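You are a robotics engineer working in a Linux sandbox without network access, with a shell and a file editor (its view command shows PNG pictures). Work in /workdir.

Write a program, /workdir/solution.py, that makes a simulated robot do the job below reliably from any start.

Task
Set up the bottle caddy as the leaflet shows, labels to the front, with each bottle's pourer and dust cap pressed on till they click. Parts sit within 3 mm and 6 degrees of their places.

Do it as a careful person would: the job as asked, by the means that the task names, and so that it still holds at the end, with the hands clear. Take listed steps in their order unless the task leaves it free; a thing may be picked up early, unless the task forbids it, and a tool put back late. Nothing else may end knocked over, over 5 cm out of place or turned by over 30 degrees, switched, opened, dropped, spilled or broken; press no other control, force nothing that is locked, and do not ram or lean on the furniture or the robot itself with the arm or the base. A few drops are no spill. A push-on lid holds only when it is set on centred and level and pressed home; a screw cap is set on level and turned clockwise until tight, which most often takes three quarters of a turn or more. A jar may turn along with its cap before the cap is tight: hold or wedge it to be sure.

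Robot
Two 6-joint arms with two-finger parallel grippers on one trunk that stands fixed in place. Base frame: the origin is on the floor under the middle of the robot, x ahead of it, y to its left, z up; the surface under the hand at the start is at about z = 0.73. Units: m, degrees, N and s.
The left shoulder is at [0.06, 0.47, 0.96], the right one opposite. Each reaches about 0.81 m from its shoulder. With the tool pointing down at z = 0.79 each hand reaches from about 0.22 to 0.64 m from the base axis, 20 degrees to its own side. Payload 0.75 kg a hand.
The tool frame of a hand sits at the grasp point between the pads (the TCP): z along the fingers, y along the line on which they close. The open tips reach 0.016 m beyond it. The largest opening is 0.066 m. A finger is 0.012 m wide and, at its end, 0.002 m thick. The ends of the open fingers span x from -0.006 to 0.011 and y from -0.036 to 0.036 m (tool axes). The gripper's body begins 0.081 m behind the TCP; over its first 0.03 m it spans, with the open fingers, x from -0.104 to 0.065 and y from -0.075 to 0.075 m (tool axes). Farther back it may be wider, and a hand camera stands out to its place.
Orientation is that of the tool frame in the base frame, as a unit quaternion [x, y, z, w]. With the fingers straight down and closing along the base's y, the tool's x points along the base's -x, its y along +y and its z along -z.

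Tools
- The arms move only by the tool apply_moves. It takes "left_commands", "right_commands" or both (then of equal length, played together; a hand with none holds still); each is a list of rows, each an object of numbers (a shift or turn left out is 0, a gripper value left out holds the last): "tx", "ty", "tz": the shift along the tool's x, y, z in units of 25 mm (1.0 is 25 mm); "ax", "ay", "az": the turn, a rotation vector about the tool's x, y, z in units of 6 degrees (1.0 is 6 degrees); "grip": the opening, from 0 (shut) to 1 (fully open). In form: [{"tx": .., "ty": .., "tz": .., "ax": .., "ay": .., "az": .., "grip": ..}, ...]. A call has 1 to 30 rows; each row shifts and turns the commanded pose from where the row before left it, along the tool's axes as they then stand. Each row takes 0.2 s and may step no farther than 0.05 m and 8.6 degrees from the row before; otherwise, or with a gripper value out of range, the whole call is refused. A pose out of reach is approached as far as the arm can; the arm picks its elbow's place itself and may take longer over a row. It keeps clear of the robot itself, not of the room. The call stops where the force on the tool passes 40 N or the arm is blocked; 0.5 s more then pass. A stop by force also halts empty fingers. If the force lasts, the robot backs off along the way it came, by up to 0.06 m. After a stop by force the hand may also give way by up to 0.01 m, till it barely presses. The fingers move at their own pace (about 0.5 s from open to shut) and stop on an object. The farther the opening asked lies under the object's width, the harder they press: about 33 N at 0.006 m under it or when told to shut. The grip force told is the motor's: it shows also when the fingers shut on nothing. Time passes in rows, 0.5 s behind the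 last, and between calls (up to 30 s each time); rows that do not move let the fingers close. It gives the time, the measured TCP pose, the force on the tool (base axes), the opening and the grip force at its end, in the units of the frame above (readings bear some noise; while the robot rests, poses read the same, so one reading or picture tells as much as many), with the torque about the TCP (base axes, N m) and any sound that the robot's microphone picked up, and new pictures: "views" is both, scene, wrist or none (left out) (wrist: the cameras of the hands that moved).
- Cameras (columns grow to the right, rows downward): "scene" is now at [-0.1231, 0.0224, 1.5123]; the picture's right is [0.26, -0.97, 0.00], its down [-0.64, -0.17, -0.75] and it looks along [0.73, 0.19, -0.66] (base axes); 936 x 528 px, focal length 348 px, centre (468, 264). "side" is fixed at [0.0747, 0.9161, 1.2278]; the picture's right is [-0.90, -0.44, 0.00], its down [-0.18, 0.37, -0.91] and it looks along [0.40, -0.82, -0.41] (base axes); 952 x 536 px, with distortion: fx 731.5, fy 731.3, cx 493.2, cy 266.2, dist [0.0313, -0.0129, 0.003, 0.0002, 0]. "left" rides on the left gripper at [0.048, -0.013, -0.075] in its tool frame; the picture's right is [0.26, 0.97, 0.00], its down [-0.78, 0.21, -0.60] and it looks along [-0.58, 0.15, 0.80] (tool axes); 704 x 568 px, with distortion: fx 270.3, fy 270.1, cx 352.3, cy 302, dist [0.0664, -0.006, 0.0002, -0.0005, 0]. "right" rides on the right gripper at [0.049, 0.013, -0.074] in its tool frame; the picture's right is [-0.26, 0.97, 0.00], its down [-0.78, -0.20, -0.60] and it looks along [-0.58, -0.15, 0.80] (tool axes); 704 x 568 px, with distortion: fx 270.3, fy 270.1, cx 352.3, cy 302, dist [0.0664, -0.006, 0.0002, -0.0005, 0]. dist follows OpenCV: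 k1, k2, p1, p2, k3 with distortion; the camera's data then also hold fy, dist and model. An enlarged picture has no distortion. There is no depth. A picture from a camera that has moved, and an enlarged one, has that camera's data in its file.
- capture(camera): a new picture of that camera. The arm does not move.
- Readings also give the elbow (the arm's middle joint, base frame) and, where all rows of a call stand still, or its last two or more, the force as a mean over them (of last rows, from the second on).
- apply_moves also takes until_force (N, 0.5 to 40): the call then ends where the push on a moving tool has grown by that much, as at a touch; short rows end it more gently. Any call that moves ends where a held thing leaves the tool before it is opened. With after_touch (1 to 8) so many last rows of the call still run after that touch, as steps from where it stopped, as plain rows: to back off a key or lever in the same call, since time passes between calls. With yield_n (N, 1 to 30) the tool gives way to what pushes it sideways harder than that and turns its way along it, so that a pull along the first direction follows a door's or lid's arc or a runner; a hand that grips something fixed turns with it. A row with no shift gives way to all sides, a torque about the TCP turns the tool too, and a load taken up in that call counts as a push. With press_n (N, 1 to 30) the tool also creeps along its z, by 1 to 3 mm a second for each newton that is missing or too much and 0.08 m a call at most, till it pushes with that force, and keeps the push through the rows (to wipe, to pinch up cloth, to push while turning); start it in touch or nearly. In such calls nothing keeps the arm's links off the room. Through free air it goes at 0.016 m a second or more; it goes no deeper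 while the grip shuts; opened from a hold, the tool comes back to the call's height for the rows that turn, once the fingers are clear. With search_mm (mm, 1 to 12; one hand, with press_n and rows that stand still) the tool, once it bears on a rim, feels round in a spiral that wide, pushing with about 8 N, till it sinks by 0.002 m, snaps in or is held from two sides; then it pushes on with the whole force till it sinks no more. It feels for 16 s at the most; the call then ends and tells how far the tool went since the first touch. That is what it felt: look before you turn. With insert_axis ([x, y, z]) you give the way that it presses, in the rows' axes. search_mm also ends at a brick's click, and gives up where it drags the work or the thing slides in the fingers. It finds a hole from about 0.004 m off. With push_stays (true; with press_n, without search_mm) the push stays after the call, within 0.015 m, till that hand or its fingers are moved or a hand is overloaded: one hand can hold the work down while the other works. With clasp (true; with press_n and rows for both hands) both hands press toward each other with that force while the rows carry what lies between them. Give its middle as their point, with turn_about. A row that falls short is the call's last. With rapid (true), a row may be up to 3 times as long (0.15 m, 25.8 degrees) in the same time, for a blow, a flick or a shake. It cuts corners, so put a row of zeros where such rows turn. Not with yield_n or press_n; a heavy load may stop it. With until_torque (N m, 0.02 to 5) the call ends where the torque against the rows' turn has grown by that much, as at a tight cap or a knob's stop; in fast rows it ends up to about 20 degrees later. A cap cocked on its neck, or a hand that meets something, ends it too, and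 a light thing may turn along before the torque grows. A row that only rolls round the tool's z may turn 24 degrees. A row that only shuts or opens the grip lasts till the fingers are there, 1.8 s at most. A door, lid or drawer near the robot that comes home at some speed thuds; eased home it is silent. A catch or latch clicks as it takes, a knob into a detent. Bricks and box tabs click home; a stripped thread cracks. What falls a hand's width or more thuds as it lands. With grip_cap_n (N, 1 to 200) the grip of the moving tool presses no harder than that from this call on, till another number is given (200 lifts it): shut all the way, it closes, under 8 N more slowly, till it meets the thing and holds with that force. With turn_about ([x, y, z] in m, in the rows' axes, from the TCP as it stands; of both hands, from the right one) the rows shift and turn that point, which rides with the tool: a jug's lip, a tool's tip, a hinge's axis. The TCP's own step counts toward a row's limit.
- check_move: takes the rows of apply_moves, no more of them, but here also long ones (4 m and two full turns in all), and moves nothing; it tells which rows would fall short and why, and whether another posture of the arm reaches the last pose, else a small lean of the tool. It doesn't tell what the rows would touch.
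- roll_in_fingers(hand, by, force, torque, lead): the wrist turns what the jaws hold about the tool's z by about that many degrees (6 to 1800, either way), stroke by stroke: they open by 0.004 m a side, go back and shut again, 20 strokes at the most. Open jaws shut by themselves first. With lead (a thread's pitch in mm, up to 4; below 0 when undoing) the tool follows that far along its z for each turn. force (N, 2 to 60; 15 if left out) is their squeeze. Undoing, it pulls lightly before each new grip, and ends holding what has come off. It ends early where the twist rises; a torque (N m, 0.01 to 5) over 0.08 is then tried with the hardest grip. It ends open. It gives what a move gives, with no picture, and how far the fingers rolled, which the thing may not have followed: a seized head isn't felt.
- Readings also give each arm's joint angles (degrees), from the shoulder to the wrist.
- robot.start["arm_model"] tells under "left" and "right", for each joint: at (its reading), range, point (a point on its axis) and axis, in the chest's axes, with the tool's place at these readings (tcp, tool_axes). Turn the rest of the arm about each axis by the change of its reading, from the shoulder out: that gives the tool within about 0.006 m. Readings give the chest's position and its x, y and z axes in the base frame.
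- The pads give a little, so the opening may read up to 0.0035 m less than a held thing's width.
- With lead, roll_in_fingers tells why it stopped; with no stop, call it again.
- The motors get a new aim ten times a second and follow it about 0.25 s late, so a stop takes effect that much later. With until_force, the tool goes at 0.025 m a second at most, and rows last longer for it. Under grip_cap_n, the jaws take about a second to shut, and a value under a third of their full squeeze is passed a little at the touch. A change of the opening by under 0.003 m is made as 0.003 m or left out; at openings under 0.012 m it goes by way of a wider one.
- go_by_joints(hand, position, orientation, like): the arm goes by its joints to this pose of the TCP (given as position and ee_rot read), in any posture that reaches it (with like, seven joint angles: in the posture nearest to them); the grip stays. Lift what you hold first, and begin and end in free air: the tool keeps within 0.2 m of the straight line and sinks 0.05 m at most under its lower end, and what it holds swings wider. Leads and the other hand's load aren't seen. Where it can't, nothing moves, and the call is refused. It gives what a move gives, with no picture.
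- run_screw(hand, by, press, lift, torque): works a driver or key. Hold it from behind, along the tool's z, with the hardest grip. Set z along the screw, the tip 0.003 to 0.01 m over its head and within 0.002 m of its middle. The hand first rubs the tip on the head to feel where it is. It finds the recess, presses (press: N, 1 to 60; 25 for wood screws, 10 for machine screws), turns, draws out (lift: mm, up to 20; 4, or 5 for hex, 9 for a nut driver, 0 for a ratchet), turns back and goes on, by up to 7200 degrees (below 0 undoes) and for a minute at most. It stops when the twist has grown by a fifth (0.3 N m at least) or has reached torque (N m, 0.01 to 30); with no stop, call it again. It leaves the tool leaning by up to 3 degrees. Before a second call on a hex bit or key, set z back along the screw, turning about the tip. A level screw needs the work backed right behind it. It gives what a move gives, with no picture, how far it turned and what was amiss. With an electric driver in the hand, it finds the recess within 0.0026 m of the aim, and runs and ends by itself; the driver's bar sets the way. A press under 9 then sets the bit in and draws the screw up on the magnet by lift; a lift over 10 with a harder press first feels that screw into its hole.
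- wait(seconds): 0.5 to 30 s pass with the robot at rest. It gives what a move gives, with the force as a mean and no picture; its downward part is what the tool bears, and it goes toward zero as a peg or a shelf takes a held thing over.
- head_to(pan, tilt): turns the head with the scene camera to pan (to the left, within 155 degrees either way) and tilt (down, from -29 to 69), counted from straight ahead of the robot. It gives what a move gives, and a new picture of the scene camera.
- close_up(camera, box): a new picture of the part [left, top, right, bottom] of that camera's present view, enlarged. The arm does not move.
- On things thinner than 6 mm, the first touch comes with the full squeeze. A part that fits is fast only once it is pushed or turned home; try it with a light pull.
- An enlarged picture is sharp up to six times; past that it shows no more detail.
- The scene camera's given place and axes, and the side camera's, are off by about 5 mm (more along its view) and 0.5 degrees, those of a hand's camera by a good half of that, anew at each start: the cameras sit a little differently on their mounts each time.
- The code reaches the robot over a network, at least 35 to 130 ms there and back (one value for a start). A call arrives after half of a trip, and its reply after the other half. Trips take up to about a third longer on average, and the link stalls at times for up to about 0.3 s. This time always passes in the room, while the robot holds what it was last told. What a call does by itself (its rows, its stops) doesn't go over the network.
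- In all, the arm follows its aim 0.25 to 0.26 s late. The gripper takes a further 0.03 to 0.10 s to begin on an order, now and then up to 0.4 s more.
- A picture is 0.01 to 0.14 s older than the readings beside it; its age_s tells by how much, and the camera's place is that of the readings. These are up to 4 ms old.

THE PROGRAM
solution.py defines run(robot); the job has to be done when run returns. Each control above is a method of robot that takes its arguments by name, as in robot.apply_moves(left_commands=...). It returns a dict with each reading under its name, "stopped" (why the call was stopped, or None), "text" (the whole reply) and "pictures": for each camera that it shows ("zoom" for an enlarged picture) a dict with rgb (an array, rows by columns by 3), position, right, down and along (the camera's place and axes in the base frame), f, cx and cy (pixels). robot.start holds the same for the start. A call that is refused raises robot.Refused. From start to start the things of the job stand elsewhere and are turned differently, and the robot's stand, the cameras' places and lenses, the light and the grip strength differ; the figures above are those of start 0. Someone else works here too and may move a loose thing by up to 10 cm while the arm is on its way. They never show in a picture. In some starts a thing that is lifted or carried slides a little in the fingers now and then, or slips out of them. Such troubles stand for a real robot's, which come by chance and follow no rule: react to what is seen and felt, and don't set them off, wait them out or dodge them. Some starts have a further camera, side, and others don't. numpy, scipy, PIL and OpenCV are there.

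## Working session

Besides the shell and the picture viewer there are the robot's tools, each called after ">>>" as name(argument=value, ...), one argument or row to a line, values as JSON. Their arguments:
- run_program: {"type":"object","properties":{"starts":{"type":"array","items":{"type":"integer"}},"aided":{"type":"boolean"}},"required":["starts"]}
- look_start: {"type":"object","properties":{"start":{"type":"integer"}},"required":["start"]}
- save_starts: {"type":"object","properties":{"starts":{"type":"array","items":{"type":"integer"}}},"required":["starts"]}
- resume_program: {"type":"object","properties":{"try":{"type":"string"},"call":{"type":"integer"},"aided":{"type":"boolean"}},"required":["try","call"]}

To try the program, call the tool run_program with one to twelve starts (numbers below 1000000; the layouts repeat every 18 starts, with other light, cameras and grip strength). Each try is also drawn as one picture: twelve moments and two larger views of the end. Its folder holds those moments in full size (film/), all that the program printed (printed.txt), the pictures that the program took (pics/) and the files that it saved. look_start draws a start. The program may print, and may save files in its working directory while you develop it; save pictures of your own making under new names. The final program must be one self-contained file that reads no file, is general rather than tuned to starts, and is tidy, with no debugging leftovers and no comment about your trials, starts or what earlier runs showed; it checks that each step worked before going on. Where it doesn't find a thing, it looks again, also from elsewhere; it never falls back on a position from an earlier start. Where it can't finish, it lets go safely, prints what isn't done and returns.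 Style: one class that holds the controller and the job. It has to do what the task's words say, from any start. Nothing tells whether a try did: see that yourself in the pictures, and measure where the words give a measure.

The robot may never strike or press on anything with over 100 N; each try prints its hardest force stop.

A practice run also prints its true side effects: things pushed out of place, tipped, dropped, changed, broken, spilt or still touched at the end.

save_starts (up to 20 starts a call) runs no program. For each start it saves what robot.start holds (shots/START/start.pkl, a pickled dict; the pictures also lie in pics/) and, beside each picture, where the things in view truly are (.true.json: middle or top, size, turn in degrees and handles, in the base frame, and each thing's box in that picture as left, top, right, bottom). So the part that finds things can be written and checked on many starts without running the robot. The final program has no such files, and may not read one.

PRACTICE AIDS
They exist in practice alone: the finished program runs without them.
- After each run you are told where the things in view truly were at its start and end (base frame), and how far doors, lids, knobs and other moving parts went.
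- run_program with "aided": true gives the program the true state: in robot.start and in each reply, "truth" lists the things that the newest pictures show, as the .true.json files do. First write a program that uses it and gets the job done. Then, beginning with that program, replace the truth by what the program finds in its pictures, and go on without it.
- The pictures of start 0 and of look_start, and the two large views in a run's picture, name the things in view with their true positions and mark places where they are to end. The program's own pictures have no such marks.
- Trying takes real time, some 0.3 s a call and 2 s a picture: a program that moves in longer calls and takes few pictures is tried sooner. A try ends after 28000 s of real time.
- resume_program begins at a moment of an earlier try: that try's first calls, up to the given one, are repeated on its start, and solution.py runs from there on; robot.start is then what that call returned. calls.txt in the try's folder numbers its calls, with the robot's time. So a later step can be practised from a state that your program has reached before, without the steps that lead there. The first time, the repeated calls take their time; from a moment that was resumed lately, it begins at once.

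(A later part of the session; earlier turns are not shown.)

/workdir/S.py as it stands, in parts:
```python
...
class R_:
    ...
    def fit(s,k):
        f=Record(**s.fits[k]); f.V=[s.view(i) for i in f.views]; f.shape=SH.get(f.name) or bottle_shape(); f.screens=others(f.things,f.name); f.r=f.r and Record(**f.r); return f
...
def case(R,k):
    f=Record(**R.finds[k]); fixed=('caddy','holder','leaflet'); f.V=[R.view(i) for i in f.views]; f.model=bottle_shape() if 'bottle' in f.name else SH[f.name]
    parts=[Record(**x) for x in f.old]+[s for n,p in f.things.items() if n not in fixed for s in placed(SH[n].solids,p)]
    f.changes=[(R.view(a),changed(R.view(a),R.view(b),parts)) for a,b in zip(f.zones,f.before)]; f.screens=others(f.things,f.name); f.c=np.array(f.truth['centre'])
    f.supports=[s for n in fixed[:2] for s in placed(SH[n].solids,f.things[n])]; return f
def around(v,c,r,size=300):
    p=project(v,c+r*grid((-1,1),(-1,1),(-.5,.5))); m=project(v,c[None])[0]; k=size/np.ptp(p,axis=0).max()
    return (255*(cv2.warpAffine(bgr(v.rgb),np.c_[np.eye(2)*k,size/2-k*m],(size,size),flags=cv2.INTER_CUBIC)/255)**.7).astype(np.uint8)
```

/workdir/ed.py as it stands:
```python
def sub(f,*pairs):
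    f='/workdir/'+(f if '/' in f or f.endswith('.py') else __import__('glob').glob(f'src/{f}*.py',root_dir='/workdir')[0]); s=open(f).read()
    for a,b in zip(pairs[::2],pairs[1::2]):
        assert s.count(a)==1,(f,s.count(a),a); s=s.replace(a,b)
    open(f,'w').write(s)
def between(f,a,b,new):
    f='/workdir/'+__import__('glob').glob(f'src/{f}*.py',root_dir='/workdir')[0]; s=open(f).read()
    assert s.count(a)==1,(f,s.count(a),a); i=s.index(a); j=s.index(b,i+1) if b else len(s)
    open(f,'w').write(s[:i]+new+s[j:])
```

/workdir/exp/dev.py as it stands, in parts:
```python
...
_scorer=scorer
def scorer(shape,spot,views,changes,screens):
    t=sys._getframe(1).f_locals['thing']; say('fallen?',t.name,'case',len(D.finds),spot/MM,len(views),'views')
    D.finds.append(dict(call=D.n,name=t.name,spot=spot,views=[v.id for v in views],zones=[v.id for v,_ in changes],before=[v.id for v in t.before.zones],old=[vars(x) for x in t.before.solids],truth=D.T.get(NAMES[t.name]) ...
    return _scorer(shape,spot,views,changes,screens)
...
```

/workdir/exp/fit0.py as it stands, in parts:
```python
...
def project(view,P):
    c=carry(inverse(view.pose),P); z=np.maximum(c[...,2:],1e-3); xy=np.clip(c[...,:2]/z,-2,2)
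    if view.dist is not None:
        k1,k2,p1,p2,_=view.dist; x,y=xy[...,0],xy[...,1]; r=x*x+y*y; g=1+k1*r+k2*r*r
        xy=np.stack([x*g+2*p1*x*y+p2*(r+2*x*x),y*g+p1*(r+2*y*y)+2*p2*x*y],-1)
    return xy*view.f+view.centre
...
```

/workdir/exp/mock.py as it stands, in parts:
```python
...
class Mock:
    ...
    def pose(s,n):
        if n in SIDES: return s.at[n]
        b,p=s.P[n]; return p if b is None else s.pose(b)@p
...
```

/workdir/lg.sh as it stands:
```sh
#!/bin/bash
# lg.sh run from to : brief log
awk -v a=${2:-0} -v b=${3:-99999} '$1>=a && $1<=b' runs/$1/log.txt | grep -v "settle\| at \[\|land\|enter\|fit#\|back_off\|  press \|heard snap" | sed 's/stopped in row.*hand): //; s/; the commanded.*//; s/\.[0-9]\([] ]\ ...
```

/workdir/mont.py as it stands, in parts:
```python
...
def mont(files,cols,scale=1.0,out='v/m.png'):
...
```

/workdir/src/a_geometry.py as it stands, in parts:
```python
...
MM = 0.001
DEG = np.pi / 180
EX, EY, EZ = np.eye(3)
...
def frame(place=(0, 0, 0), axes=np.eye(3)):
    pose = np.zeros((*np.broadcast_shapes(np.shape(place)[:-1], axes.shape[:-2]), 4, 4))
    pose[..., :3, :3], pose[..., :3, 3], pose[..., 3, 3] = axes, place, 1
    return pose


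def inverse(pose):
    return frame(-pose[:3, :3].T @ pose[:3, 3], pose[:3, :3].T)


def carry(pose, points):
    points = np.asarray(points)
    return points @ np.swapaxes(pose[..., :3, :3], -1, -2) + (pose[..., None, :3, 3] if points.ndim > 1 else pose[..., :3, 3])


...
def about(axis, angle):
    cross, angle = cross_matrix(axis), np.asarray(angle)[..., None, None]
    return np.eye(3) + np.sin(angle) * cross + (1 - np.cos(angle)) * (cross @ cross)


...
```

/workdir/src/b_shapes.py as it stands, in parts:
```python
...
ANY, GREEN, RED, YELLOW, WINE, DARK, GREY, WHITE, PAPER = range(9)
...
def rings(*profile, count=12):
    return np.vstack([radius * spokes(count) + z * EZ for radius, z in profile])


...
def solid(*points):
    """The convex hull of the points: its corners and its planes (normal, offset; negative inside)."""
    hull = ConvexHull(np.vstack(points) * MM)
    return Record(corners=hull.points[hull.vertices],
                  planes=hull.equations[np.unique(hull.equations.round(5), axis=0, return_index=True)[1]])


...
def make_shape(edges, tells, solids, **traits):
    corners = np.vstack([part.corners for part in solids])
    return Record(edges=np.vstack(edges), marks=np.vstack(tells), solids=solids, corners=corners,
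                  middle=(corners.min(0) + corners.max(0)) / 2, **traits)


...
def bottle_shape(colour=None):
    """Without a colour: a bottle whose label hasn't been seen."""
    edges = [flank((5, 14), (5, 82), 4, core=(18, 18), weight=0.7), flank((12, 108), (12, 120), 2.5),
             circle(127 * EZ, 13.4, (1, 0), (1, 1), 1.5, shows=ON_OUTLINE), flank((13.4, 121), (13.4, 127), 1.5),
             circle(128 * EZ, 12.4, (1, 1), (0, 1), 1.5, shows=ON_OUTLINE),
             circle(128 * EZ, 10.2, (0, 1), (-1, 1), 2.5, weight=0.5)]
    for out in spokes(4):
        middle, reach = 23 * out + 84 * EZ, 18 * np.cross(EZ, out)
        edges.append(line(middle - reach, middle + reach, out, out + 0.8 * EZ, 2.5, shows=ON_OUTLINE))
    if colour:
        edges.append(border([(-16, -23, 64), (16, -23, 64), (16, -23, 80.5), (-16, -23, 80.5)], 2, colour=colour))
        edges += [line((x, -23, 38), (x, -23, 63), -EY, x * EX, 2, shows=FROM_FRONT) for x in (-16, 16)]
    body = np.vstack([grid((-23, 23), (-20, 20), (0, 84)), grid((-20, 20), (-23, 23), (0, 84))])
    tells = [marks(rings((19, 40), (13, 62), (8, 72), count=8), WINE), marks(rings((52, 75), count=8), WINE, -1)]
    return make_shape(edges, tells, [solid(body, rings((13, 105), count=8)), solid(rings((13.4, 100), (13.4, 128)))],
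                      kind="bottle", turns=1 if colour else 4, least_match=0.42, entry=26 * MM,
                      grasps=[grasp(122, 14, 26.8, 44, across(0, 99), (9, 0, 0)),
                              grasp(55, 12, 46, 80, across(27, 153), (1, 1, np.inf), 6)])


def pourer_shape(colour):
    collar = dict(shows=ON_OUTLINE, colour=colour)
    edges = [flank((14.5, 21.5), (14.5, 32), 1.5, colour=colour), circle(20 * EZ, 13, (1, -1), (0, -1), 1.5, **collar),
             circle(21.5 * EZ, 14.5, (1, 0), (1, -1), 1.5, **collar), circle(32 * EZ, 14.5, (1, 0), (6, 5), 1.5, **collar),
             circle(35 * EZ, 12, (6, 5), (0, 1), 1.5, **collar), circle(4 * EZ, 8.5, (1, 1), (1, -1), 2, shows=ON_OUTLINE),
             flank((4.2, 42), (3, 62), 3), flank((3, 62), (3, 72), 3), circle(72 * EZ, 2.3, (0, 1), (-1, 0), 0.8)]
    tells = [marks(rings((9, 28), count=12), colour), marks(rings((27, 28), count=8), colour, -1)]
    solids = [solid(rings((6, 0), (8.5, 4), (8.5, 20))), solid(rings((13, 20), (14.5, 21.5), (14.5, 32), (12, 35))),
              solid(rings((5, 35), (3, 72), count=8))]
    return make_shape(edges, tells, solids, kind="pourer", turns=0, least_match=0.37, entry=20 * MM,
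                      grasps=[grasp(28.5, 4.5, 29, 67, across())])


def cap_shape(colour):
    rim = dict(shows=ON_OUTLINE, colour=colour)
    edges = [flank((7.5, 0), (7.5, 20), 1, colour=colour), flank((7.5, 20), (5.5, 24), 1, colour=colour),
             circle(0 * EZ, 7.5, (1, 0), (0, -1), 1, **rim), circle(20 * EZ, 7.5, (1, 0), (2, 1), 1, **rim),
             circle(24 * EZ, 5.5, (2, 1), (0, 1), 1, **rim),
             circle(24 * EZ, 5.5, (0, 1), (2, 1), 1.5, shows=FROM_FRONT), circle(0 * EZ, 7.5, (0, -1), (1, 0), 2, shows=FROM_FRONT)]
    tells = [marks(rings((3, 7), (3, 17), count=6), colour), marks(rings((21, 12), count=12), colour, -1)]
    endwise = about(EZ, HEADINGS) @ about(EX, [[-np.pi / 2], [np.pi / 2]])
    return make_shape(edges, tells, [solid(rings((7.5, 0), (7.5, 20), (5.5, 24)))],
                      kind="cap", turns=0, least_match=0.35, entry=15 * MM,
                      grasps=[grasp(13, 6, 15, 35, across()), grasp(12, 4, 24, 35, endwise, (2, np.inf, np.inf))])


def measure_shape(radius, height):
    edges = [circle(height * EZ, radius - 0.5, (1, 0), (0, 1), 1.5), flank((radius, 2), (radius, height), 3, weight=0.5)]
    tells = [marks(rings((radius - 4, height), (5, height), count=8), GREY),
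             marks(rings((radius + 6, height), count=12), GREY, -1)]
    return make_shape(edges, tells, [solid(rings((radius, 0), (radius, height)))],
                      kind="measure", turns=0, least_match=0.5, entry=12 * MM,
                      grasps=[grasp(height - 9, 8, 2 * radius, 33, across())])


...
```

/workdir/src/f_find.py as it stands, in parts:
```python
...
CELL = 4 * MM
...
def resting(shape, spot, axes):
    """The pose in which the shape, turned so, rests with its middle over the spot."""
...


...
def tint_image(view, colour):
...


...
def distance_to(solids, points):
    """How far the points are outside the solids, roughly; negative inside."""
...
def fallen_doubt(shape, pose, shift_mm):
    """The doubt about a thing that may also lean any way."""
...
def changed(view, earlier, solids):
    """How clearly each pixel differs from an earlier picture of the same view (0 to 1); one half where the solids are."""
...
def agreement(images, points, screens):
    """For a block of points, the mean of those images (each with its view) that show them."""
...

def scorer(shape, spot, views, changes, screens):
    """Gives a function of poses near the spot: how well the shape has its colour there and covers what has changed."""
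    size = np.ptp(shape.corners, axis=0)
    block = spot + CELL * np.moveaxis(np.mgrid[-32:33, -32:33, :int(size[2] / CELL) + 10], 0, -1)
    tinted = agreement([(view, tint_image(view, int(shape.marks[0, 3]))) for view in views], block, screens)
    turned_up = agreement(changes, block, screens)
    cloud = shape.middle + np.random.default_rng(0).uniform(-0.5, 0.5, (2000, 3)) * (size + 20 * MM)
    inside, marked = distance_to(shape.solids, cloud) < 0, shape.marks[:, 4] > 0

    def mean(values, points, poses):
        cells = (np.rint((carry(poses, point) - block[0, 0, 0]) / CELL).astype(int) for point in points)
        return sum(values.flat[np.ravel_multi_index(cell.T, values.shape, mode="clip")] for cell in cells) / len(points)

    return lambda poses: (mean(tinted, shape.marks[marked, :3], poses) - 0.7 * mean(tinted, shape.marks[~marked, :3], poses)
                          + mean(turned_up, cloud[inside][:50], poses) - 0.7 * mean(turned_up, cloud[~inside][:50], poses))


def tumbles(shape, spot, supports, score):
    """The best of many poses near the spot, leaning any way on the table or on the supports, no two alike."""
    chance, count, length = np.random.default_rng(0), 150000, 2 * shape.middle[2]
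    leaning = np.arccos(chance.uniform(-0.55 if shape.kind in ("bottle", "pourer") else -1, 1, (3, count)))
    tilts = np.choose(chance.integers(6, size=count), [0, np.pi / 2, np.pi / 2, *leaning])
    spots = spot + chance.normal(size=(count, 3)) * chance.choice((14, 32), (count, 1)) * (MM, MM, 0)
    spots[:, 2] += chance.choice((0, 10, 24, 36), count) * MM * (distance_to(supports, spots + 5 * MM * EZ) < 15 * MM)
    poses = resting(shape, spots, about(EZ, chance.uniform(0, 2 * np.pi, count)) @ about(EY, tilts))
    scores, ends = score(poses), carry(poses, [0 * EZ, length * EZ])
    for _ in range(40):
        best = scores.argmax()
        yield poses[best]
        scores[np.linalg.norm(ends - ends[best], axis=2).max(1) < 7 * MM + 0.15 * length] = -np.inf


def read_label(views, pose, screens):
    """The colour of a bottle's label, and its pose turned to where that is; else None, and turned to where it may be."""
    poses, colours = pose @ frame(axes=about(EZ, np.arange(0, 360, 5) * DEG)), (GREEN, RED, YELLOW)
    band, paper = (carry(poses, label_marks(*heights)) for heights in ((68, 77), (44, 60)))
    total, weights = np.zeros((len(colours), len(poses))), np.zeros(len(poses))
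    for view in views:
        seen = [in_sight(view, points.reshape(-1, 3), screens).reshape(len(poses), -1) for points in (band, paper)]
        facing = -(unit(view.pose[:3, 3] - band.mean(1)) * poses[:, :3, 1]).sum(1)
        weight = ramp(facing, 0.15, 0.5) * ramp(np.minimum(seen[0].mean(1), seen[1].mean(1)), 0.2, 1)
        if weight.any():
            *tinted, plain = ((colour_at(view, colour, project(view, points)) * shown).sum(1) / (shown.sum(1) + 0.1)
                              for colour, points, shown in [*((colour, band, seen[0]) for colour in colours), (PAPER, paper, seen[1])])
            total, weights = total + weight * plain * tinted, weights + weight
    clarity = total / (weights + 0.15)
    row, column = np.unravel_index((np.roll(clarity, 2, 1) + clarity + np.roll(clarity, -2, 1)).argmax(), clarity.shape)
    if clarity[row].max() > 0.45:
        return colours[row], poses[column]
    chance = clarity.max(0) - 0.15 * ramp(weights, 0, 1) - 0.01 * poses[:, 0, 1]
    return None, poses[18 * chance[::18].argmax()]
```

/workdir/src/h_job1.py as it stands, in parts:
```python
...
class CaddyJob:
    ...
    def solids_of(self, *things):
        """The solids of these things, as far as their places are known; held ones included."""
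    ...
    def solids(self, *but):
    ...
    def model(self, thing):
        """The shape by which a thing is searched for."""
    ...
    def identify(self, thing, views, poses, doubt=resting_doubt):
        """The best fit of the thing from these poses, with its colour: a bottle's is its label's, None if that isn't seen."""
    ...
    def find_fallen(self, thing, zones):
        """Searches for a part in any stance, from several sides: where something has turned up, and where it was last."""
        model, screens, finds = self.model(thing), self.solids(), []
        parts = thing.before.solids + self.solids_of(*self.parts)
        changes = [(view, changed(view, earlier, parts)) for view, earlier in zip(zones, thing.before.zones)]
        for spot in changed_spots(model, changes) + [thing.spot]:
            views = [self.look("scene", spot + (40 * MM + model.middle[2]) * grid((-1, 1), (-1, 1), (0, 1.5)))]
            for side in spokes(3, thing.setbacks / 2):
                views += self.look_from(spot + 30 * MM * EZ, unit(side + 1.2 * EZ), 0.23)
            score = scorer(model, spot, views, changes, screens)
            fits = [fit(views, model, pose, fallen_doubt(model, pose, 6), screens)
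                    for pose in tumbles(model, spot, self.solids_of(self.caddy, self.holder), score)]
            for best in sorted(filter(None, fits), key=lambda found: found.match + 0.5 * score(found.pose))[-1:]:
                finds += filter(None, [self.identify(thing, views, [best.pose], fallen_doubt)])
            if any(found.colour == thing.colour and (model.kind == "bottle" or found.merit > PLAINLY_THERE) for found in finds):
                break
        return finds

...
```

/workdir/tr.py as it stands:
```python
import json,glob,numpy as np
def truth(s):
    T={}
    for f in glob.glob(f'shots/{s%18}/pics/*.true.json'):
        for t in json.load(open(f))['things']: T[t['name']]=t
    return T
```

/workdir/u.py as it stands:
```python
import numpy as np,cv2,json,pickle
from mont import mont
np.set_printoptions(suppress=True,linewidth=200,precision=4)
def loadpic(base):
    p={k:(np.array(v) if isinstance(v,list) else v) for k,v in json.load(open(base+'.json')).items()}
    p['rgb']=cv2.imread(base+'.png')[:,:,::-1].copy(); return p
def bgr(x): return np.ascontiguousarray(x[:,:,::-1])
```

View /workdir/v/a.png

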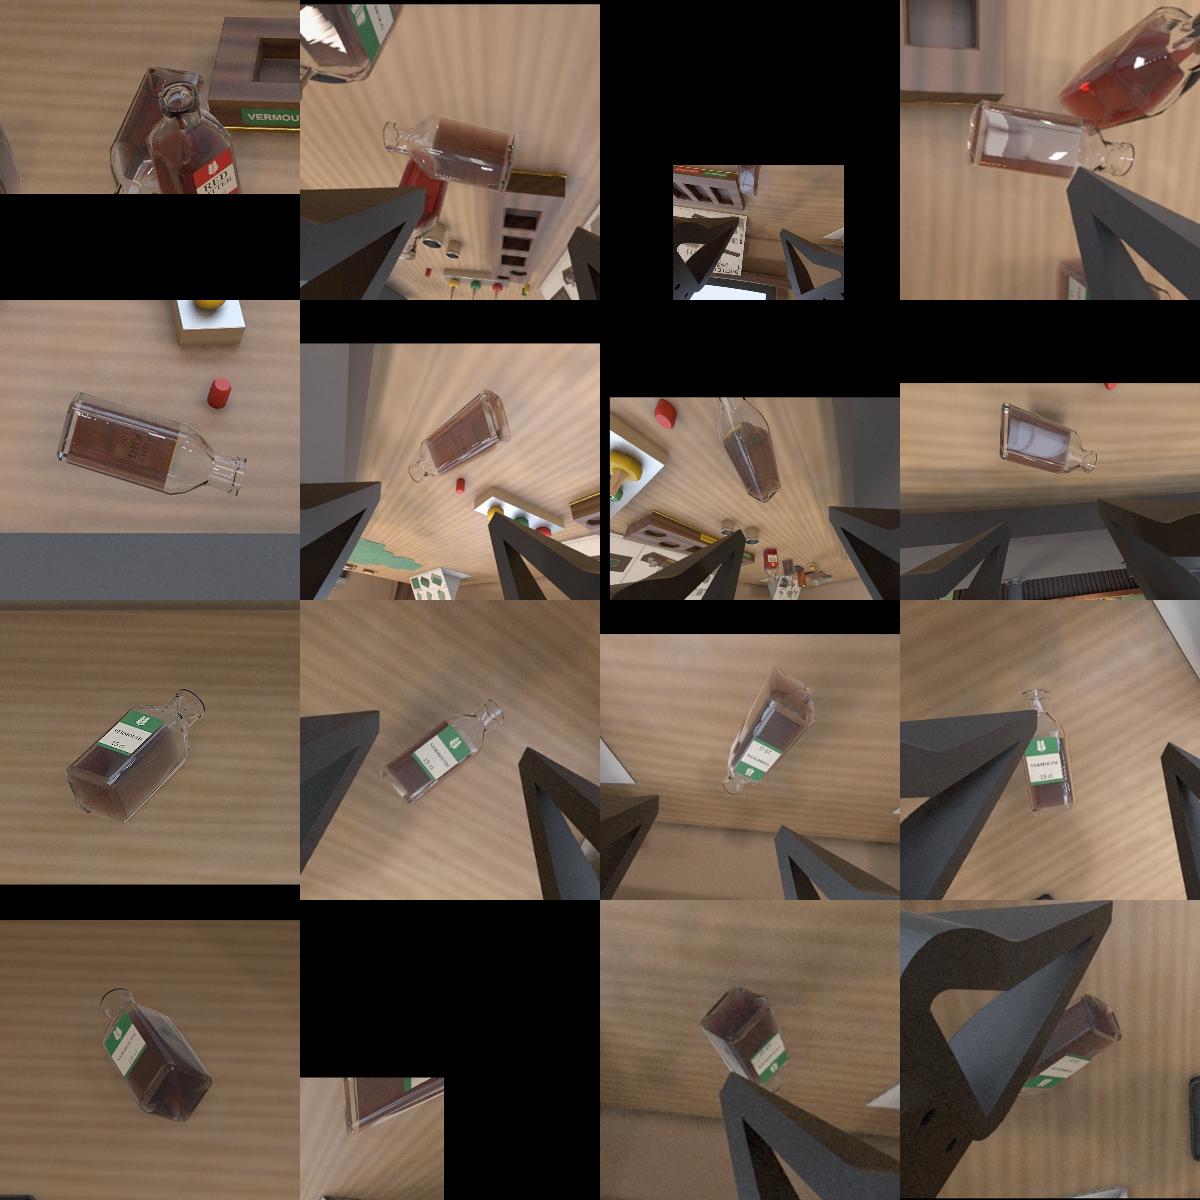

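```bash
cd /workdir; cat > /tmp/e5.py <<'EOF'
from ed import *
sub('f_','''    poses = resting(shape, spots, about(EZ, chance.uniform(0, 2 * np.pi, count)) @ about(EY, tilts))
''','''    yaws, rolls = chance.uniform(0, 2 * np.pi, (2, count))
    rolls = np.choose(chance.integers(4, size=count), [0, 0, np.pi / 4, rolls])
    poses = resting(shape, spots, about(EZ, yaws) @ about(EY, tilts) @ about(EZ, rolls))
''')
EOF
./py /tmp/e5.py; cat > exp/fb.py <<'EOF'
from S import *
import sys,time
for run in sys.argv[1:]:
    R=R_(run); seen=[]
    for k in range(len(R.finds)):
        f=case(R,k); d=np.linalg.norm((f.spot-f.c)[:2]); key=(f.name,*np.round(f.spot,2),*np.round(f.c,2))
        if key in seen: continue
        seen.append(key); sc=scorer(f.model,f.spot,f.V,f.changes,f.screens)
        F=[(i,fit(f.V,f.model,p,fallen_doubt(f.model,p,6),f.screens)) for i,p in enumerate(tumbles(f.model,f.spot,f.supports,sc))]
        F=sorted([(i,x) for i,x in F if x],key=lambda e:-e[1].match-.5*sc(e[1].pose))
        print(run[-3:],k,f.name,'d%.0f z%.0f tilt%.0f'%(d/MM,f.c[2]/MM,f.truth['tilt']),' | '.join('#%d %s %.0f m%.2f t%.2f s%.2f'%(i,np.round((carry(x.pose,f.model.middle)-f.c)/MM).astype(int),np.arccos(x.pose[2,2])/DEG,x.match,x.tint,sc(x.pose)) for i,x in F[:2]),flush=True); R.c={}
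EOF
./py exp/fb.py 019_start136 019_start150 019_start151 019_start153 > /tmp/fb1.txt 2>&1 & ./py exp/fb.py 019_start141 019_start152 > /tmp/fb2.txt 2>&1; wait; cat /tmp/fb1.txt /tmp/fb2.txt; ./lg.sh 019_start153 100 131
```

```text
136 0 green bottle d3 z794 tilt0 #2 [ 2 -1 -1] 2 m0.51 t0.78 s0.96 | #28 [3 0 0] 3 m0.47 t0.77 s0.95
136 1 yellow bottle d28 z795 tilt31 #3 [-2 -3 -9] 24 m0.46 t0.78 s0.83 | #7 [-6 -1 -2] 28 m0.47 t0.81 s0.82
136 2 green bottle d397 z794 tilt0 #0 [-295 -276    0] 1 m0.58 t0.76 s1.36 | #2 [-294 -275   -5] 1 m0.48 t0.75 s1.31
136 3 green bottle d3 z794 tilt0 #29 [ 2  1 -1] 3 m0.49 t0.78 s0.98 | #5 [-5 -4 -4] 5 m0.45 t0.81 s1.04
136 4 yellow bottle d5 z794 tilt0 #0 [-2 -6  0] 4 m0.54 t0.73 s1.26 | #1 [ 0 -3 -5] 1 m0.46 t0.73 s1.33
136 5 green bottle d12 z759 tilt90 #1 [ 0 -2 -2] 88 m0.57 t0.54 s0.76 | #22 [ 0 -2 -2] 88 m0.56 t0.53 s0.74
136 6 small measure d8 z745 tilt0 #0 [ 0 -1  2] 1 m0.72 t0.95 s1.30 | #2 [-1 -1  2] 1 m0.71 t0.95 s1.30
136 7 green bottle d15 z753 tilt90 #1 [ 2 -1 -1] 88 m0.53 t0.81 s1.15 | #16 [ 2 -1 -1] 88 m0.53 t0.81 s1.07
136 8 green bottle d13 z753 tilt90 #0 [ 0  0 -2] 88 m0.58 t0.71 s1.00 | #25 [ 0  1 -3] 87 m0.58 t0.71 s0.98
136 9 green bottle d8 z794 tilt0 #0 [-2 -2 -1] 1 m0.56 t0.84 s1.04 | #2 [-1 -4 -5] 2 m0.46 t0.81 s0.99
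150 0 green bottle d25 z753 tilt90 #4 [-42  26   0] 72 m0.35 t0.63 s0.81 | #12 [-46  19  10] 88 m0.36 t0.59 s0.77
150 1 green bottle d106 z753 tilt90 #26 [-38  15   5] 120 m0.30 t0.54 s0.83 | #25 [-36  29   1] 79 m0.32 t0.54 s0.73
151 0 yellow bottle d23 z753 tilt90 #3 [ 2 -8 -4] 89 m0.49 t0.70 s0.84 | #29 [  3 -15  -1] 87 m0.29 t0.74 s0.95
151 1 red bottle d17 z753 tilt90 #15 [ 1 -5 -1] 88 m0.43 t0.48 s0.83 | #36 [-2 -6 -3] 88 m0.44 t0.48 s0.76
151 2 yellow bottle d40 z753 tilt90 #10 [ 2 -5 -3] 88 m0.49 t0.71 s1.21 | #2 [ 2 -5 -3] 88 m0.47 t0.71 s1.22
151 3 green cap d10 z737 tilt90 #9 [-1 -6  1] 91 m0.60 t0.99 s1.58 | #6 [-2 -6  0] 84 m0.59 t0.99 s1.55
153 0 green bottle d14 z759 tilt90 #7 [-4  1 -1] 83 m0.47 t0.54 s0.90 | #3 [-4  1 -1] 83 m0.46 t0.55 s0.91
153 1 green bottle d143 z759 tilt90 #15 [-41 -20   5] 121 m0.42 t0.81 s0.98 | #11 [-24  -5   2] 94 m0.41 t0.87 s0.99
153 2 small measure d534 z745 tilt0 #6 [286 414  15] 91 m0.57 t0.70 s1.17 | #24 [283 415  18] 103 m0.58 t0.83 s1.13
153 3 green bottle d16 z759 tilt90 #28 [-35 -15  22] 78 m0.51 t0.89 s1.01 | #34 [-40 -19  12] 64 m0.46 t0.89 s0.98
153 8 green bottle d87 z759 tilt90 #36 [-41 -27  16] 139 m0.37 t0.70 s0.87 | #19 [-41 -20   7] 128 m0.30 t0.65 s0.96
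141 0 yellow bottle d43 z753 tilt90 #30 [ 0 -2 -2] 87 m0.57 t0.74 s0.73 | #3 [10 -4  1] 84 m0.39 t0.72 s0.70
141 1 yellow bottle d89 z753 tilt90 #3 [-2 -2  2] 99 m0.44 t0.59 s0.49 | #8 [-19 -16  32] 10 m0.36 t0.59 s0.56
141 2 yellow bottle d25 z759 tilt90 #5 [ 0 -3 -5] 89 m0.42 t0.63 s1.07 | #11 [ 0 -2 -3] 86 m0.42 t0.63 s1.03
141 3 yellow bottle d60 z759 tilt90 #0 [ 0 -2 -3] 89 m0.51 t0.72 s1.08 | #2 [ 2 -2 -7] 83 m0.38 t0.70 s1.09
141 4 red bottle d3 z794 tilt0 #0 [ 2 -4  1] 3 m0.49 t0.87 s1.09 | #11 [ 0  0 -5] 1 m0.48 t0.90 s1.08
141 7 green bottle d14 z753 tilt90 #4 [ 3 -1 -2] 88 m0.49 t0.82 s1.04 | #24 [ 0 -2 -2] 87 m0.45 t0.80 s1.01
141 8 green bottle d79 z753 tilt90 #12 [ 0 -2 -1] 90 m0.43 t0.94 s1.09 | #28 [ 2 -2  5] 95 m0.42 t0.92 s1.05
141 11 green bottle d3 z794 tilt0 #0 [ 2 -2  0] 1 m0.49 t0.73 s0.85 | #37 [2 1 0] 2 m0.48 t0.74 s0.87
141 13 yellow bottle d61 z759 tilt90 #6 [-1 21 16] 38 m0.26 t0.70 s1.25 | #3 [ -2  -3 -12] 80 m0.36 t0.74 s1.04
141 14 green pourer d19 z745 tilt90 #9 [ 1 -2  0] 92 m0.56 t0.98 s1.55 | #1 [ 1 -2  0] 92 m0.58 t0.97 s1.50
152 0 green bottle d436 z794 tilt0 #6 [-387 -188  -42] 88 m0.56 t0.56 s0.83 | #3 [-385 -185  -38] 82 m0.40 t0.59 s0.89
152 1 green bottle d423 z794 tilt0 #0 [-387 -188  -39] 91 m0.53 t0.64 s0.80 | #3 [-384 -183  -38] 93 m0.40 t0.67 s0.77
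152 2 green bottle d2 z794 tilt0 #4 [ 1 -1 -1] 1 m0.51 t0.76 s0.98 | #24 [ 2  2 -6] 4 m0.45 t0.76 s0.96
152 3 yellow bottle d124 z753 tilt90 #8 [121  -9  32] 55 m0.22 t0.74 s0.60 | #0 [ 83 -93  18] 130 m0.23 t0.12 s0.59
152 4 yellow bottle d45 z753 tilt90 #8 [90  7 59] 39 m0.25 t0.54 s0.69 | #30 [121  12  57] 3 m0.37 t0.83 s0.40
152 5 large measure d12 z750 tilt0 #17 [0 0 0] 2 m0.69 t0.99 s1.50 | #7 [0 0 0] 2 m0.68 t0.99 s1.50
152 6 green bottle d7 z794 tilt0 #0 [ 3 -3  0] 3 m0.50 t0.75 s1.15 | #35 [-1  0 -4] 3 m0.43 t0.79 s1.21
152 7 green bottle d130 z794 tilt0 #1 [-2  1  1] 3 m0.54 t0.76 s1.15 | #28 [-28  86 -42] 88 m0.58 t0.52 s0.82
152 8 green bottle d142 z794 tilt0 #39 [-33  87 -36] 96 m0.45 t0.61 s0.71 | #37 [-28 109 -19] 124 m0.39 t0.56 s0.78
152 9 yellow bottle d8 z753 tilt90 #15 [ 1 -1 -2] 88 m0.54 t0.45 s0.75 | #8 [ 1 -1 -2] 87 m0.53 t0.45 s0.77
152 10 yellow bottle d93 z753 tilt90 #2 [-2  1  2] 91 m0.53 t0.67 s0.91 | #5 [0 5 8] 96 m0.43 t0.71 s0.87
152 12 green bottle d188 z794 tilt0 #38 [ -4 147 -42] 88 m0.52 t0.62 s0.85 | #12 [  0 146 -40] 91 m0.48 t0.67 s0.83
152 13 green bottle d2 z794 tilt0 #1 [ 2 -1  1] 1 m0.45 t0.75 s1.29 | #37 [2 4 0] 4 m0.43 t0.75 s1.08
152 14 yellow bottle d146 z753 tilt90 #0 [   5 -147   42] 2 m0.50 t0.74 s1.26 | #24 [   1 -148   42] 3 m0.53 t0.77 s1.17
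152 15 yellow bottle d64 z753 tilt90 #16 [   5 -149   38] 2 m0.55 t0.83 s1.19 | #0 [   5 -151   38] 3 m0.46 t0.83 s1.20
152 16 green bottle d11 z794 tilt0 #0 [ 1 -1  2] 1 m0.54 t0.74 s1.31 | #36 [ 1 -5  2] 3 m0.49 t0.70 s1.28
152 17 yellow bottle d394 z753 tilt90 #4 [   2 -378   52] 16 m0.41 t0.83 s0.75 | #3 [  -8 -371   42] 16 m0.36 t0.71 s0.79
152 18 red bottle d46 z794 tilt0 #1 [4 0 0] 4 m0.51 t0.77 s0.86 | #22 [ 1 -1 -9] 11 m0.36 t0.80 s1.02
152 19 yellow bottle d14 z753 tilt90 #4 [ 2 -2 -1] 88 m0.54 t0.60 s0.79 | #7 [ 2 -1  3] 92 m0.50 t0.63 s0.84
152 20 green cap d5 z742 tilt0 #19 [ 1 -1  1] 4 m0.62 t0.99 s1.40 | #6 [ 1 -1 -3] 175 m0.58 t0.99 s1.43
 100   201 find yellow cap #..135 1 [502 -402 730] tilt 0 m 0.74 t 0.99  TRUE [-3 -1 -0] tilt 0 age 0
 103   201 pick small measure
 116   326  shut 27.80 33.30
 117   328 set_down left
 118   332  ** DROP small measure 15/24 [400 -76 796]
 121   337  !! SETBACK dropped
 131   349 find small measure #..170 0 NONE TRUE [405 -83 745] tilt 0 age 0
 131   349 pick yellow bottle
```

```bash
cd /workdir; cat > /tmp/q.py <<'EOF'
from S import *
ims=[]
def asv(v,m): w=Record(**vars(v)); w.rgb=cv2.merge([(255*m**1.4).astype(np.uint8)]*3); return w
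def foreign(v):
    return np.max([tint_image(v,c) for c in(WINE,GREY,GREEN,RED,YELLOW)],axis=0)
for run,k in (('019_start141',2),('019_start150',0),('019_start153',0),('019_start151',1),('019_start152',4),('019_start136',1)):
    R=R_(run); f=case(R,k); z,m=max(f.changes,key=lambda e:-np.abs(project(e[0],f.c[None])[0]/e[0].rgb.shape[1::-1]-.5).max())
    ims+=[around(v,f.c,.07,200) for v in [z,asv(z,m),asv(z,foreign(z)),f.V[-1],asv(f.V[-1],foreign(f.V[-1])),asv(f.V[-2],foreign(f.V[-2]))]]
mont(ims,6,1,'v/a.png')
EOF
./py /tmp/q.py
```

```text
(no output)
```

View /workdir/v/a.png

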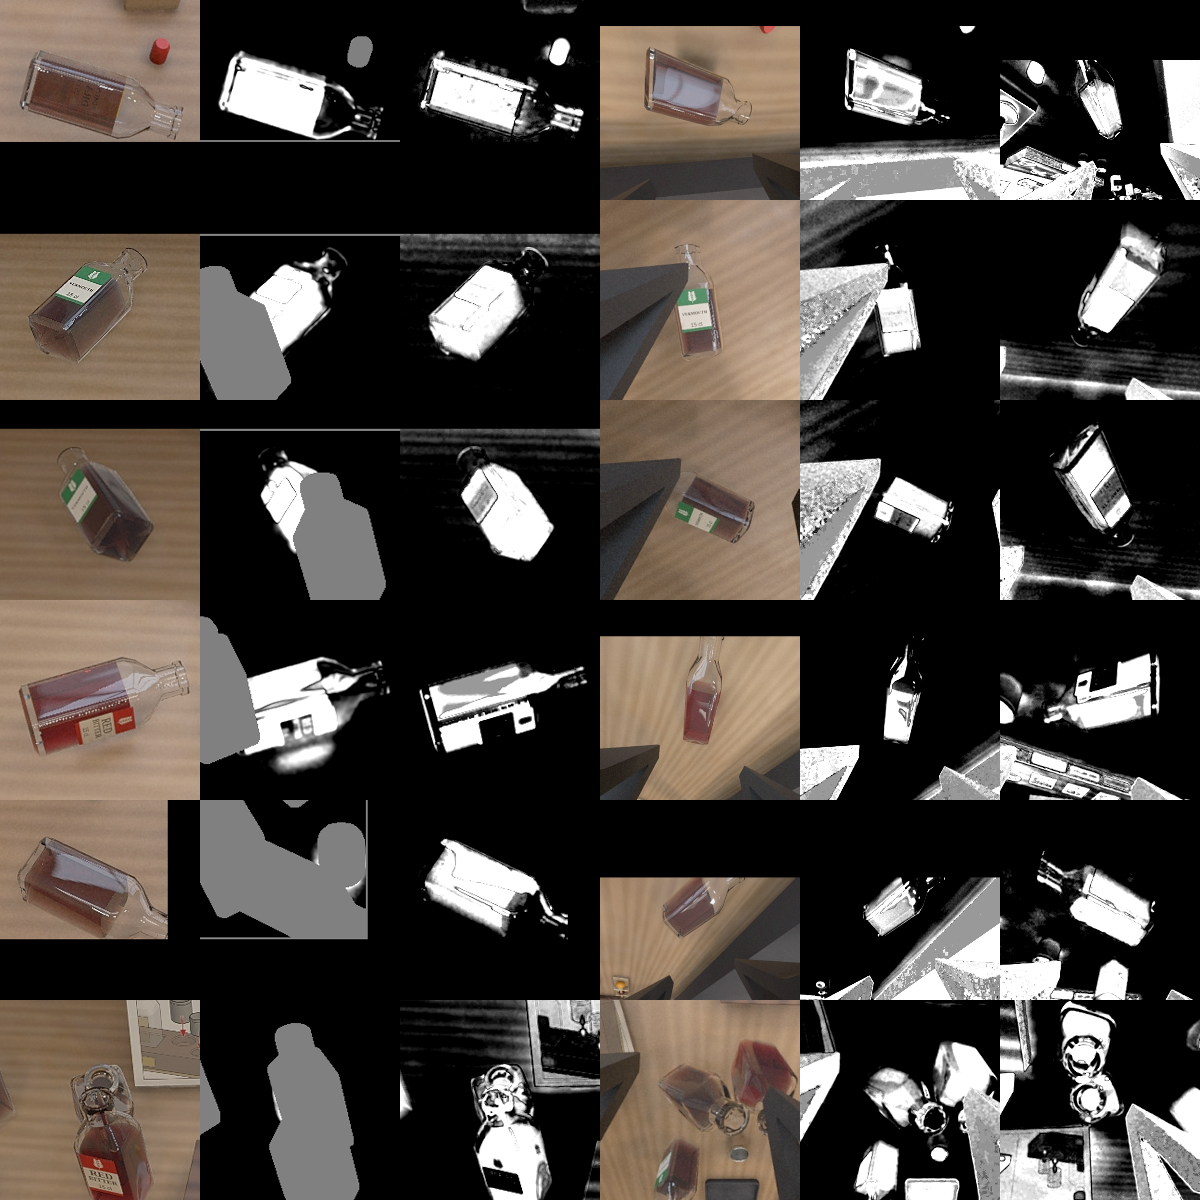

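```bash
cd /workdir; cat > /tmp/e6.py <<'EOF'
from ed import *
between('f_','def scorer(','def read_label','''def scorer(shape, spot, views, changes, screens):
    """Gives a function of poses near the spot: how well the shape's core has its colours there and covers what has changed."""
    block = spot + CELL * np.moveaxis(np.mgrid[-36:37, -36:37, :int(2 * shape.middle[2] / CELL) + 10], 0, -1)
    tints = [(view, np.max([tint_image(view, colour) for colour in shape.colours], axis=0)) for view in views]
    values = np.pad(agreement(tints, block, screens) + 0.6 * agreement(changes, block, screens), 1)
    low, high = shape.core.corners.min(0), shape.core.corners.max(0)
    cloud = np.random.default_rng(0).uniform(low - 9 * MM, high + 9 * MM, (2000, 3))
    inside = distance_to([shape.core], cloud) < 0

    def mean(points, poses):
        cells = (np.rint((carry(poses, point) - block[0, 0, 0]) / CELL).astype(int).clip((-1, -1, 0)) + 1 for point in points)
        return sum(values.flat[np.ravel_multi_index(cell.T, values.shape, mode="clip")] for cell in cells) / len(points)

    return lambda poses: mean(cloud[inside][:60], poses) - 0.7 * mean(cloud[~inside][:80], poses)


def tumbles(shape, spot, supports, score):
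    """The best of many poses near the spot, leaning any way on the table or on the supports, no two alike."""
    chance, count, length = np.random.default_rng(0), 80000, 2 * shape.middle[2]
    leaning = np.arccos(chance.uniform(-0.55 if shape.kind in ("bottle", "pourer") else -1, 1, (3, count)))
    tilts = np.choose(chance.integers(6, size=count), [0, np.pi / 2, np.pi / 2, *leaning])
    rolls = np.choose(chance.integers(4, size=count), [0, 0, np.pi / 4, chance.uniform(0, np.pi, count)])
    axes = about(EZ, chance.uniform(0, 2 * np.pi, count)) @ about(EY, tilts) @ about(EZ, rolls)
    spots = spot + chance.normal(size=(count, 3)) * chance.choice((14, 40), (count, 1)) * (MM, MM, 0)
    spots[:, 2] += chance.choice((0, 10, 24, 36), count) * MM * (distance_to(supports, spots + 5 * MM * EZ) < 15 * MM)
    kept = np.argsort(-score(resting(shape, spots, axes)))[:count // 50].repeat(30)
    poses = resting(shape, spots[kept] + chance.normal(size=(len(kept), 3)) * (4 * MM, 4 * MM, 0),
                    about(EZ, chance.normal(0, 8 * DEG, len(kept))) @ axes[kept])
    scores, ends = score(poses), carry(poses, [0 * EZ, length * EZ])
    for _ in range(30):
        best = scores.argmax()
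        yield poses[best]
        scores[np.linalg.norm(ends - ends[best], axis=2).max(1) < 7 * MM + 0.15 * length] = -np.inf


def fallen_pose(shape, spot, views, changes, supports, screens):
    """The pose near the spot, in whatever stance, that suits the views best; None if they show too little."""
    score, core = scorer(shape, spot, views, changes, screens), frame(shape.core.corners.mean(0))
    turned = frame(axes=about(EX, [[0], [np.pi]]) @ about(EZ, np.arange(3 if shape.turns else 1) * 30 * DEG)).reshape(-1, 4, 4)
    poses, fits = tumbles(shape, spot, supports, score), []
    for _ in range(3):
        fits += filter(None, (fit(views, shape, pose, fallen_doubt(shape, pose, 6), screens) for pose in poses))
        fits = sorted(fits, key=lambda found: -found.match - 0.5 * score(found.pose))[:3]
        poses = [found.pose @ core @ each @ inverse(core) for found in fits for each in turned]
    return fits[0].pose if fits else None


''')
sub('b_','''kind="bottle", turns=1 if colour else 4, least_match=0.42, entry=26 * MM,
''','''kind="bottle", turns=1 if colour else 4, least_match=0.42, entry=26 * MM,
                      core=solid(body * (1, 1, 0.95)), colours=(WINE, GREY, GREEN, RED, YELLOW),
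''','''least_match=0.37, entry=20 * MM,
                      grasps''','''least_match=0.37, entry=20 * MM,
                      core=solids[1], colours=[colour], grasps''','''    return make_shape(edges, tells, [solid(rings((7.5, 0), (7.5, 20), (5.5, 24)))],
                      kind="cap", turns=0, least_match=0.35, entry=15 * MM,
''','''    body = solid(rings((7.5, 0), (7.5, 20), (5.5, 24)))
    return make_shape(edges, tells, [body], kind="cap", turns=0, least_match=0.35, entry=15 * MM, core=body, colours=[colour],
''','''    return make_shape(edges, tells, [solid(rings((radius, 0), (radius, height)))],
                      kind="measure", turns=0, least_match=0.5, entry=12 * MM,
''','''    body = solid(rings((radius, 0), (radius, height)))
    return make_shape(edges, tells, [body], kind="measure", turns=0, least_match=0.5, entry=12 * MM, core=body, colours=[GREY],
''')
sub('h_','''            score = scorer(model, spot, views, changes, screens)
            fits = [fit(views, model, pose, fallen_doubt(model, pose, 6), screens)
                    for pose in tumbles(model, spot, self.solids_of(self.caddy, self.holder), score)]
            for best in sorted(filter(None, fits), key=lambda found: found.match + 0.5 * score(found.pose))[-1:]:
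                finds += filter(None, [self.identify(thing, views, [best.pose], fallen_doubt)])
''','''            pose = fallen_pose(model, spot, views, changes, self.solids_of(self.caddy, self.holder), screens)
            finds += filter(None, [pose is not None and self.identify(thing, views, [pose], fallen_doubt)])
''')
EOF
./py /tmp/e6.py; cat > exp/fb.py <<'EOF'
from S import *
import sys,time
for run in sys.argv[1:]:
    run,*ks=run.split(':'); R=R_(run); seen=[]
    for k in (map(int,ks) if ks else range(len(R.finds))):
        f=case(R,k); d=np.linalg.norm((f.spot-f.c)[:2]); key=(f.name,*np.round(f.spot,2),*np.round(f.c,2))
        if key in seen or d>.11 and not ks: continue
        seen.append(key); t0=time.time(); p=fallen_pose(f.model,f.spot,f.V,f.changes,f.supports,f.screens); x=fit(f.V,f.model,p,fallen_doubt(f.model,p,2),f.screens)
        print(run[-3:],k,f.name,'d%.0f z%.0f tilt%.0f'%(d/MM,f.c[2]/MM,f.truth['tilt']),len(f.V),'v: %s %.0f m%.2f t%.2f'%(np.round((carry(x.pose,f.model.middle)-f.c)/MM).astype(int),np.arccos(x.pose[2,2])/DEG,x.match,x.tint),read_label(f.V,x.pose,f.screens)[0] if f.model.turns else '','%.0fs'%(time.time()-t0),flush=True); R.c={}
EOF
./py exp/fb.py 019_start136 019_start150 019_start151 019_start153 > /tmp/fb1.txt 2>&1 & ./py exp/fb.py 019_start141 019_start152 > /tmp/fb2.txt 2>&1; wait; cat /tmp/fb1.txt /tmp/fb2.txt
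```

```text
136 0 green bottle d3 z794 tilt0 4 v: [ 2 -2  2] 3 m0.50 t0.78 None 22s
136 1 yellow bottle d28 z795 tilt31 4 v: [ 0 -3 -1] 32 m0.49 t0.83 None 20s
136 3 green bottle d3 z794 tilt0 4 v: [ 1 -1 -1] 1 m0.49 t0.79 None 21s
136 4 yellow bottle d5 z794 tilt0 4 v: [ 0 -3  0] 1 m0.56 t0.74 3 20s
136 5 green bottle d12 z759 tilt90 4 v: [ 0 -2 -2] 88 m0.56 t0.54 1 20s
136 6 small measure d8 z745 tilt0 4 v: [ 0 -1  2] 1 m0.72 t0.95  8s
136 7 green bottle d15 z753 tilt90 4 v: [ 2 -1 -1] 88 m0.54 t0.81 1 20s
136 8 green bottle d13 z753 tilt90 4 v: [ 0  0 -3] 88 m0.58 t0.71 1 21s
136 9 green bottle d8 z794 tilt0 4 v: [-2 -2 -1] 1 m0.55 t0.84 1 21s
150 0 green bottle d25 z753 tilt90 4 v: [ 4  9 -6] 85 m0.45 t0.27 1 19s
150 1 green bottle d106 z753 tilt90 4 v: [ 2  3 -2] 88 m0.54 t0.39 1 21s
151 0 yellow bottle d23 z753 tilt90 4 v: [ 2 -8 -4] 89 m0.48 t0.70 3 20s
151 1 red bottle d17 z753 tilt90 4 v: [-1 -4  5] 93 m0.46 t0.54 2 20s
151 2 yellow bottle d40 z753 tilt90 4 v: [ 2 -5 -3] 88 m0.46 t0.71 3 20s
151 3 green cap d10 z737 tilt90 4 v: [-1 -6  1] 91 m0.62 t0.99  12s
153 0 green bottle d14 z759 tilt90 4 v: [ 1  2 -1] 88 m0.52 t0.53 1 19s
153 3 green bottle d16 z759 tilt90 1 v: [ -3 -10 -30] 145 m0.62 t0.96 None 7s
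153 8 green bottle d87 z759 tilt90 4 v: [ 7  9 -4] 118 m0.29 t0.54 None 19s
141 0 yellow bottle d43 z753 tilt90 4 v: [ 0 -3 -2] 87 m0.58 t0.73 None 19s
141 1 yellow bottle d89 z753 tilt90 4 v: [ 0 -3 -3] 87 m0.56 t0.58 None 18s
141 2 yellow bottle d25 z759 tilt90 4 v: [ 0 -3 -4] 88 m0.48 t0.63 None 20s
141 3 yellow bottle d60 z759 tilt90 4 v: [ 1 -3 -8] 83 m0.43 t0.71 None 20s
141 4 red bottle d3 z794 tilt0 4 v: [ 1 -3 -2] 1 m0.51 t0.87 2 20s
141 7 green bottle d14 z753 tilt90 4 v: [ 1 -2 -1] 89 m0.51 t0.81 None 19s
141 8 green bottle d79 z753 tilt90 4 v: [ 1 -2 -4] 86 m0.46 t0.94 None 18s
141 11 green bottle d3 z794 tilt0 4 v: [ 1 -1 -1] 1 m0.56 t0.73 1 20s
141 13 yellow bottle d61 z759 tilt90 4 v: [ 0 -2 -2] 90 m0.52 t0.72 None 20s
141 14 green pourer d19 z745 tilt90 4 v: [ 1 -2  0] 91 m0.56 t0.97  14s
152 2 green bottle d2 z794 tilt0 4 v: [2 0 1] 1 m0.57 t0.75 None 21s
152 4 yellow bottle d45 z753 tilt90 4 v: [-105  180   48] 82 m0.36 t0.74 None 17s
152 5 large measure d12 z750 tilt0 4 v: [1 0 0] 2 m0.68 t0.99  11s
152 6 green bottle d7 z794 tilt0 4 v: [2 1 0] 1 m0.53 t0.77 None 20s
152 9 yellow bottle d8 z753 tilt90 4 v: [ 1 -1 -2] 87 m0.54 t0.45 None 20s
152 10 yellow bottle d93 z753 tilt90 4 v: [1 0 1] 88 m0.59 t0.71 None 18s
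152 13 green bottle d2 z794 tilt0 4 v: [2 0 1] 1 m0.54 t0.74 None 21s
152 15 yellow bottle d64 z753 tilt90 4 v: [   2 -149   37] 1 m0.58 t0.85 None 15s
152 16 green bottle d11 z794 tilt0 4 v: [ 1 -2  2] 1 m0.54 t0.73 1 21s
152 18 red bottle d46 z794 tilt0 4 v: [ 0 -1  1] 1 m0.55 t0.77 2 21s
152 19 yellow bottle d14 z753 tilt90 4 v: [ 1  0 -1] 88 m0.58 t0.60 None 22s
152 20 green cap d5 z742 tilt0 4 v: [ 1 -1  1] 4 m0.59 t0.99  13s
```

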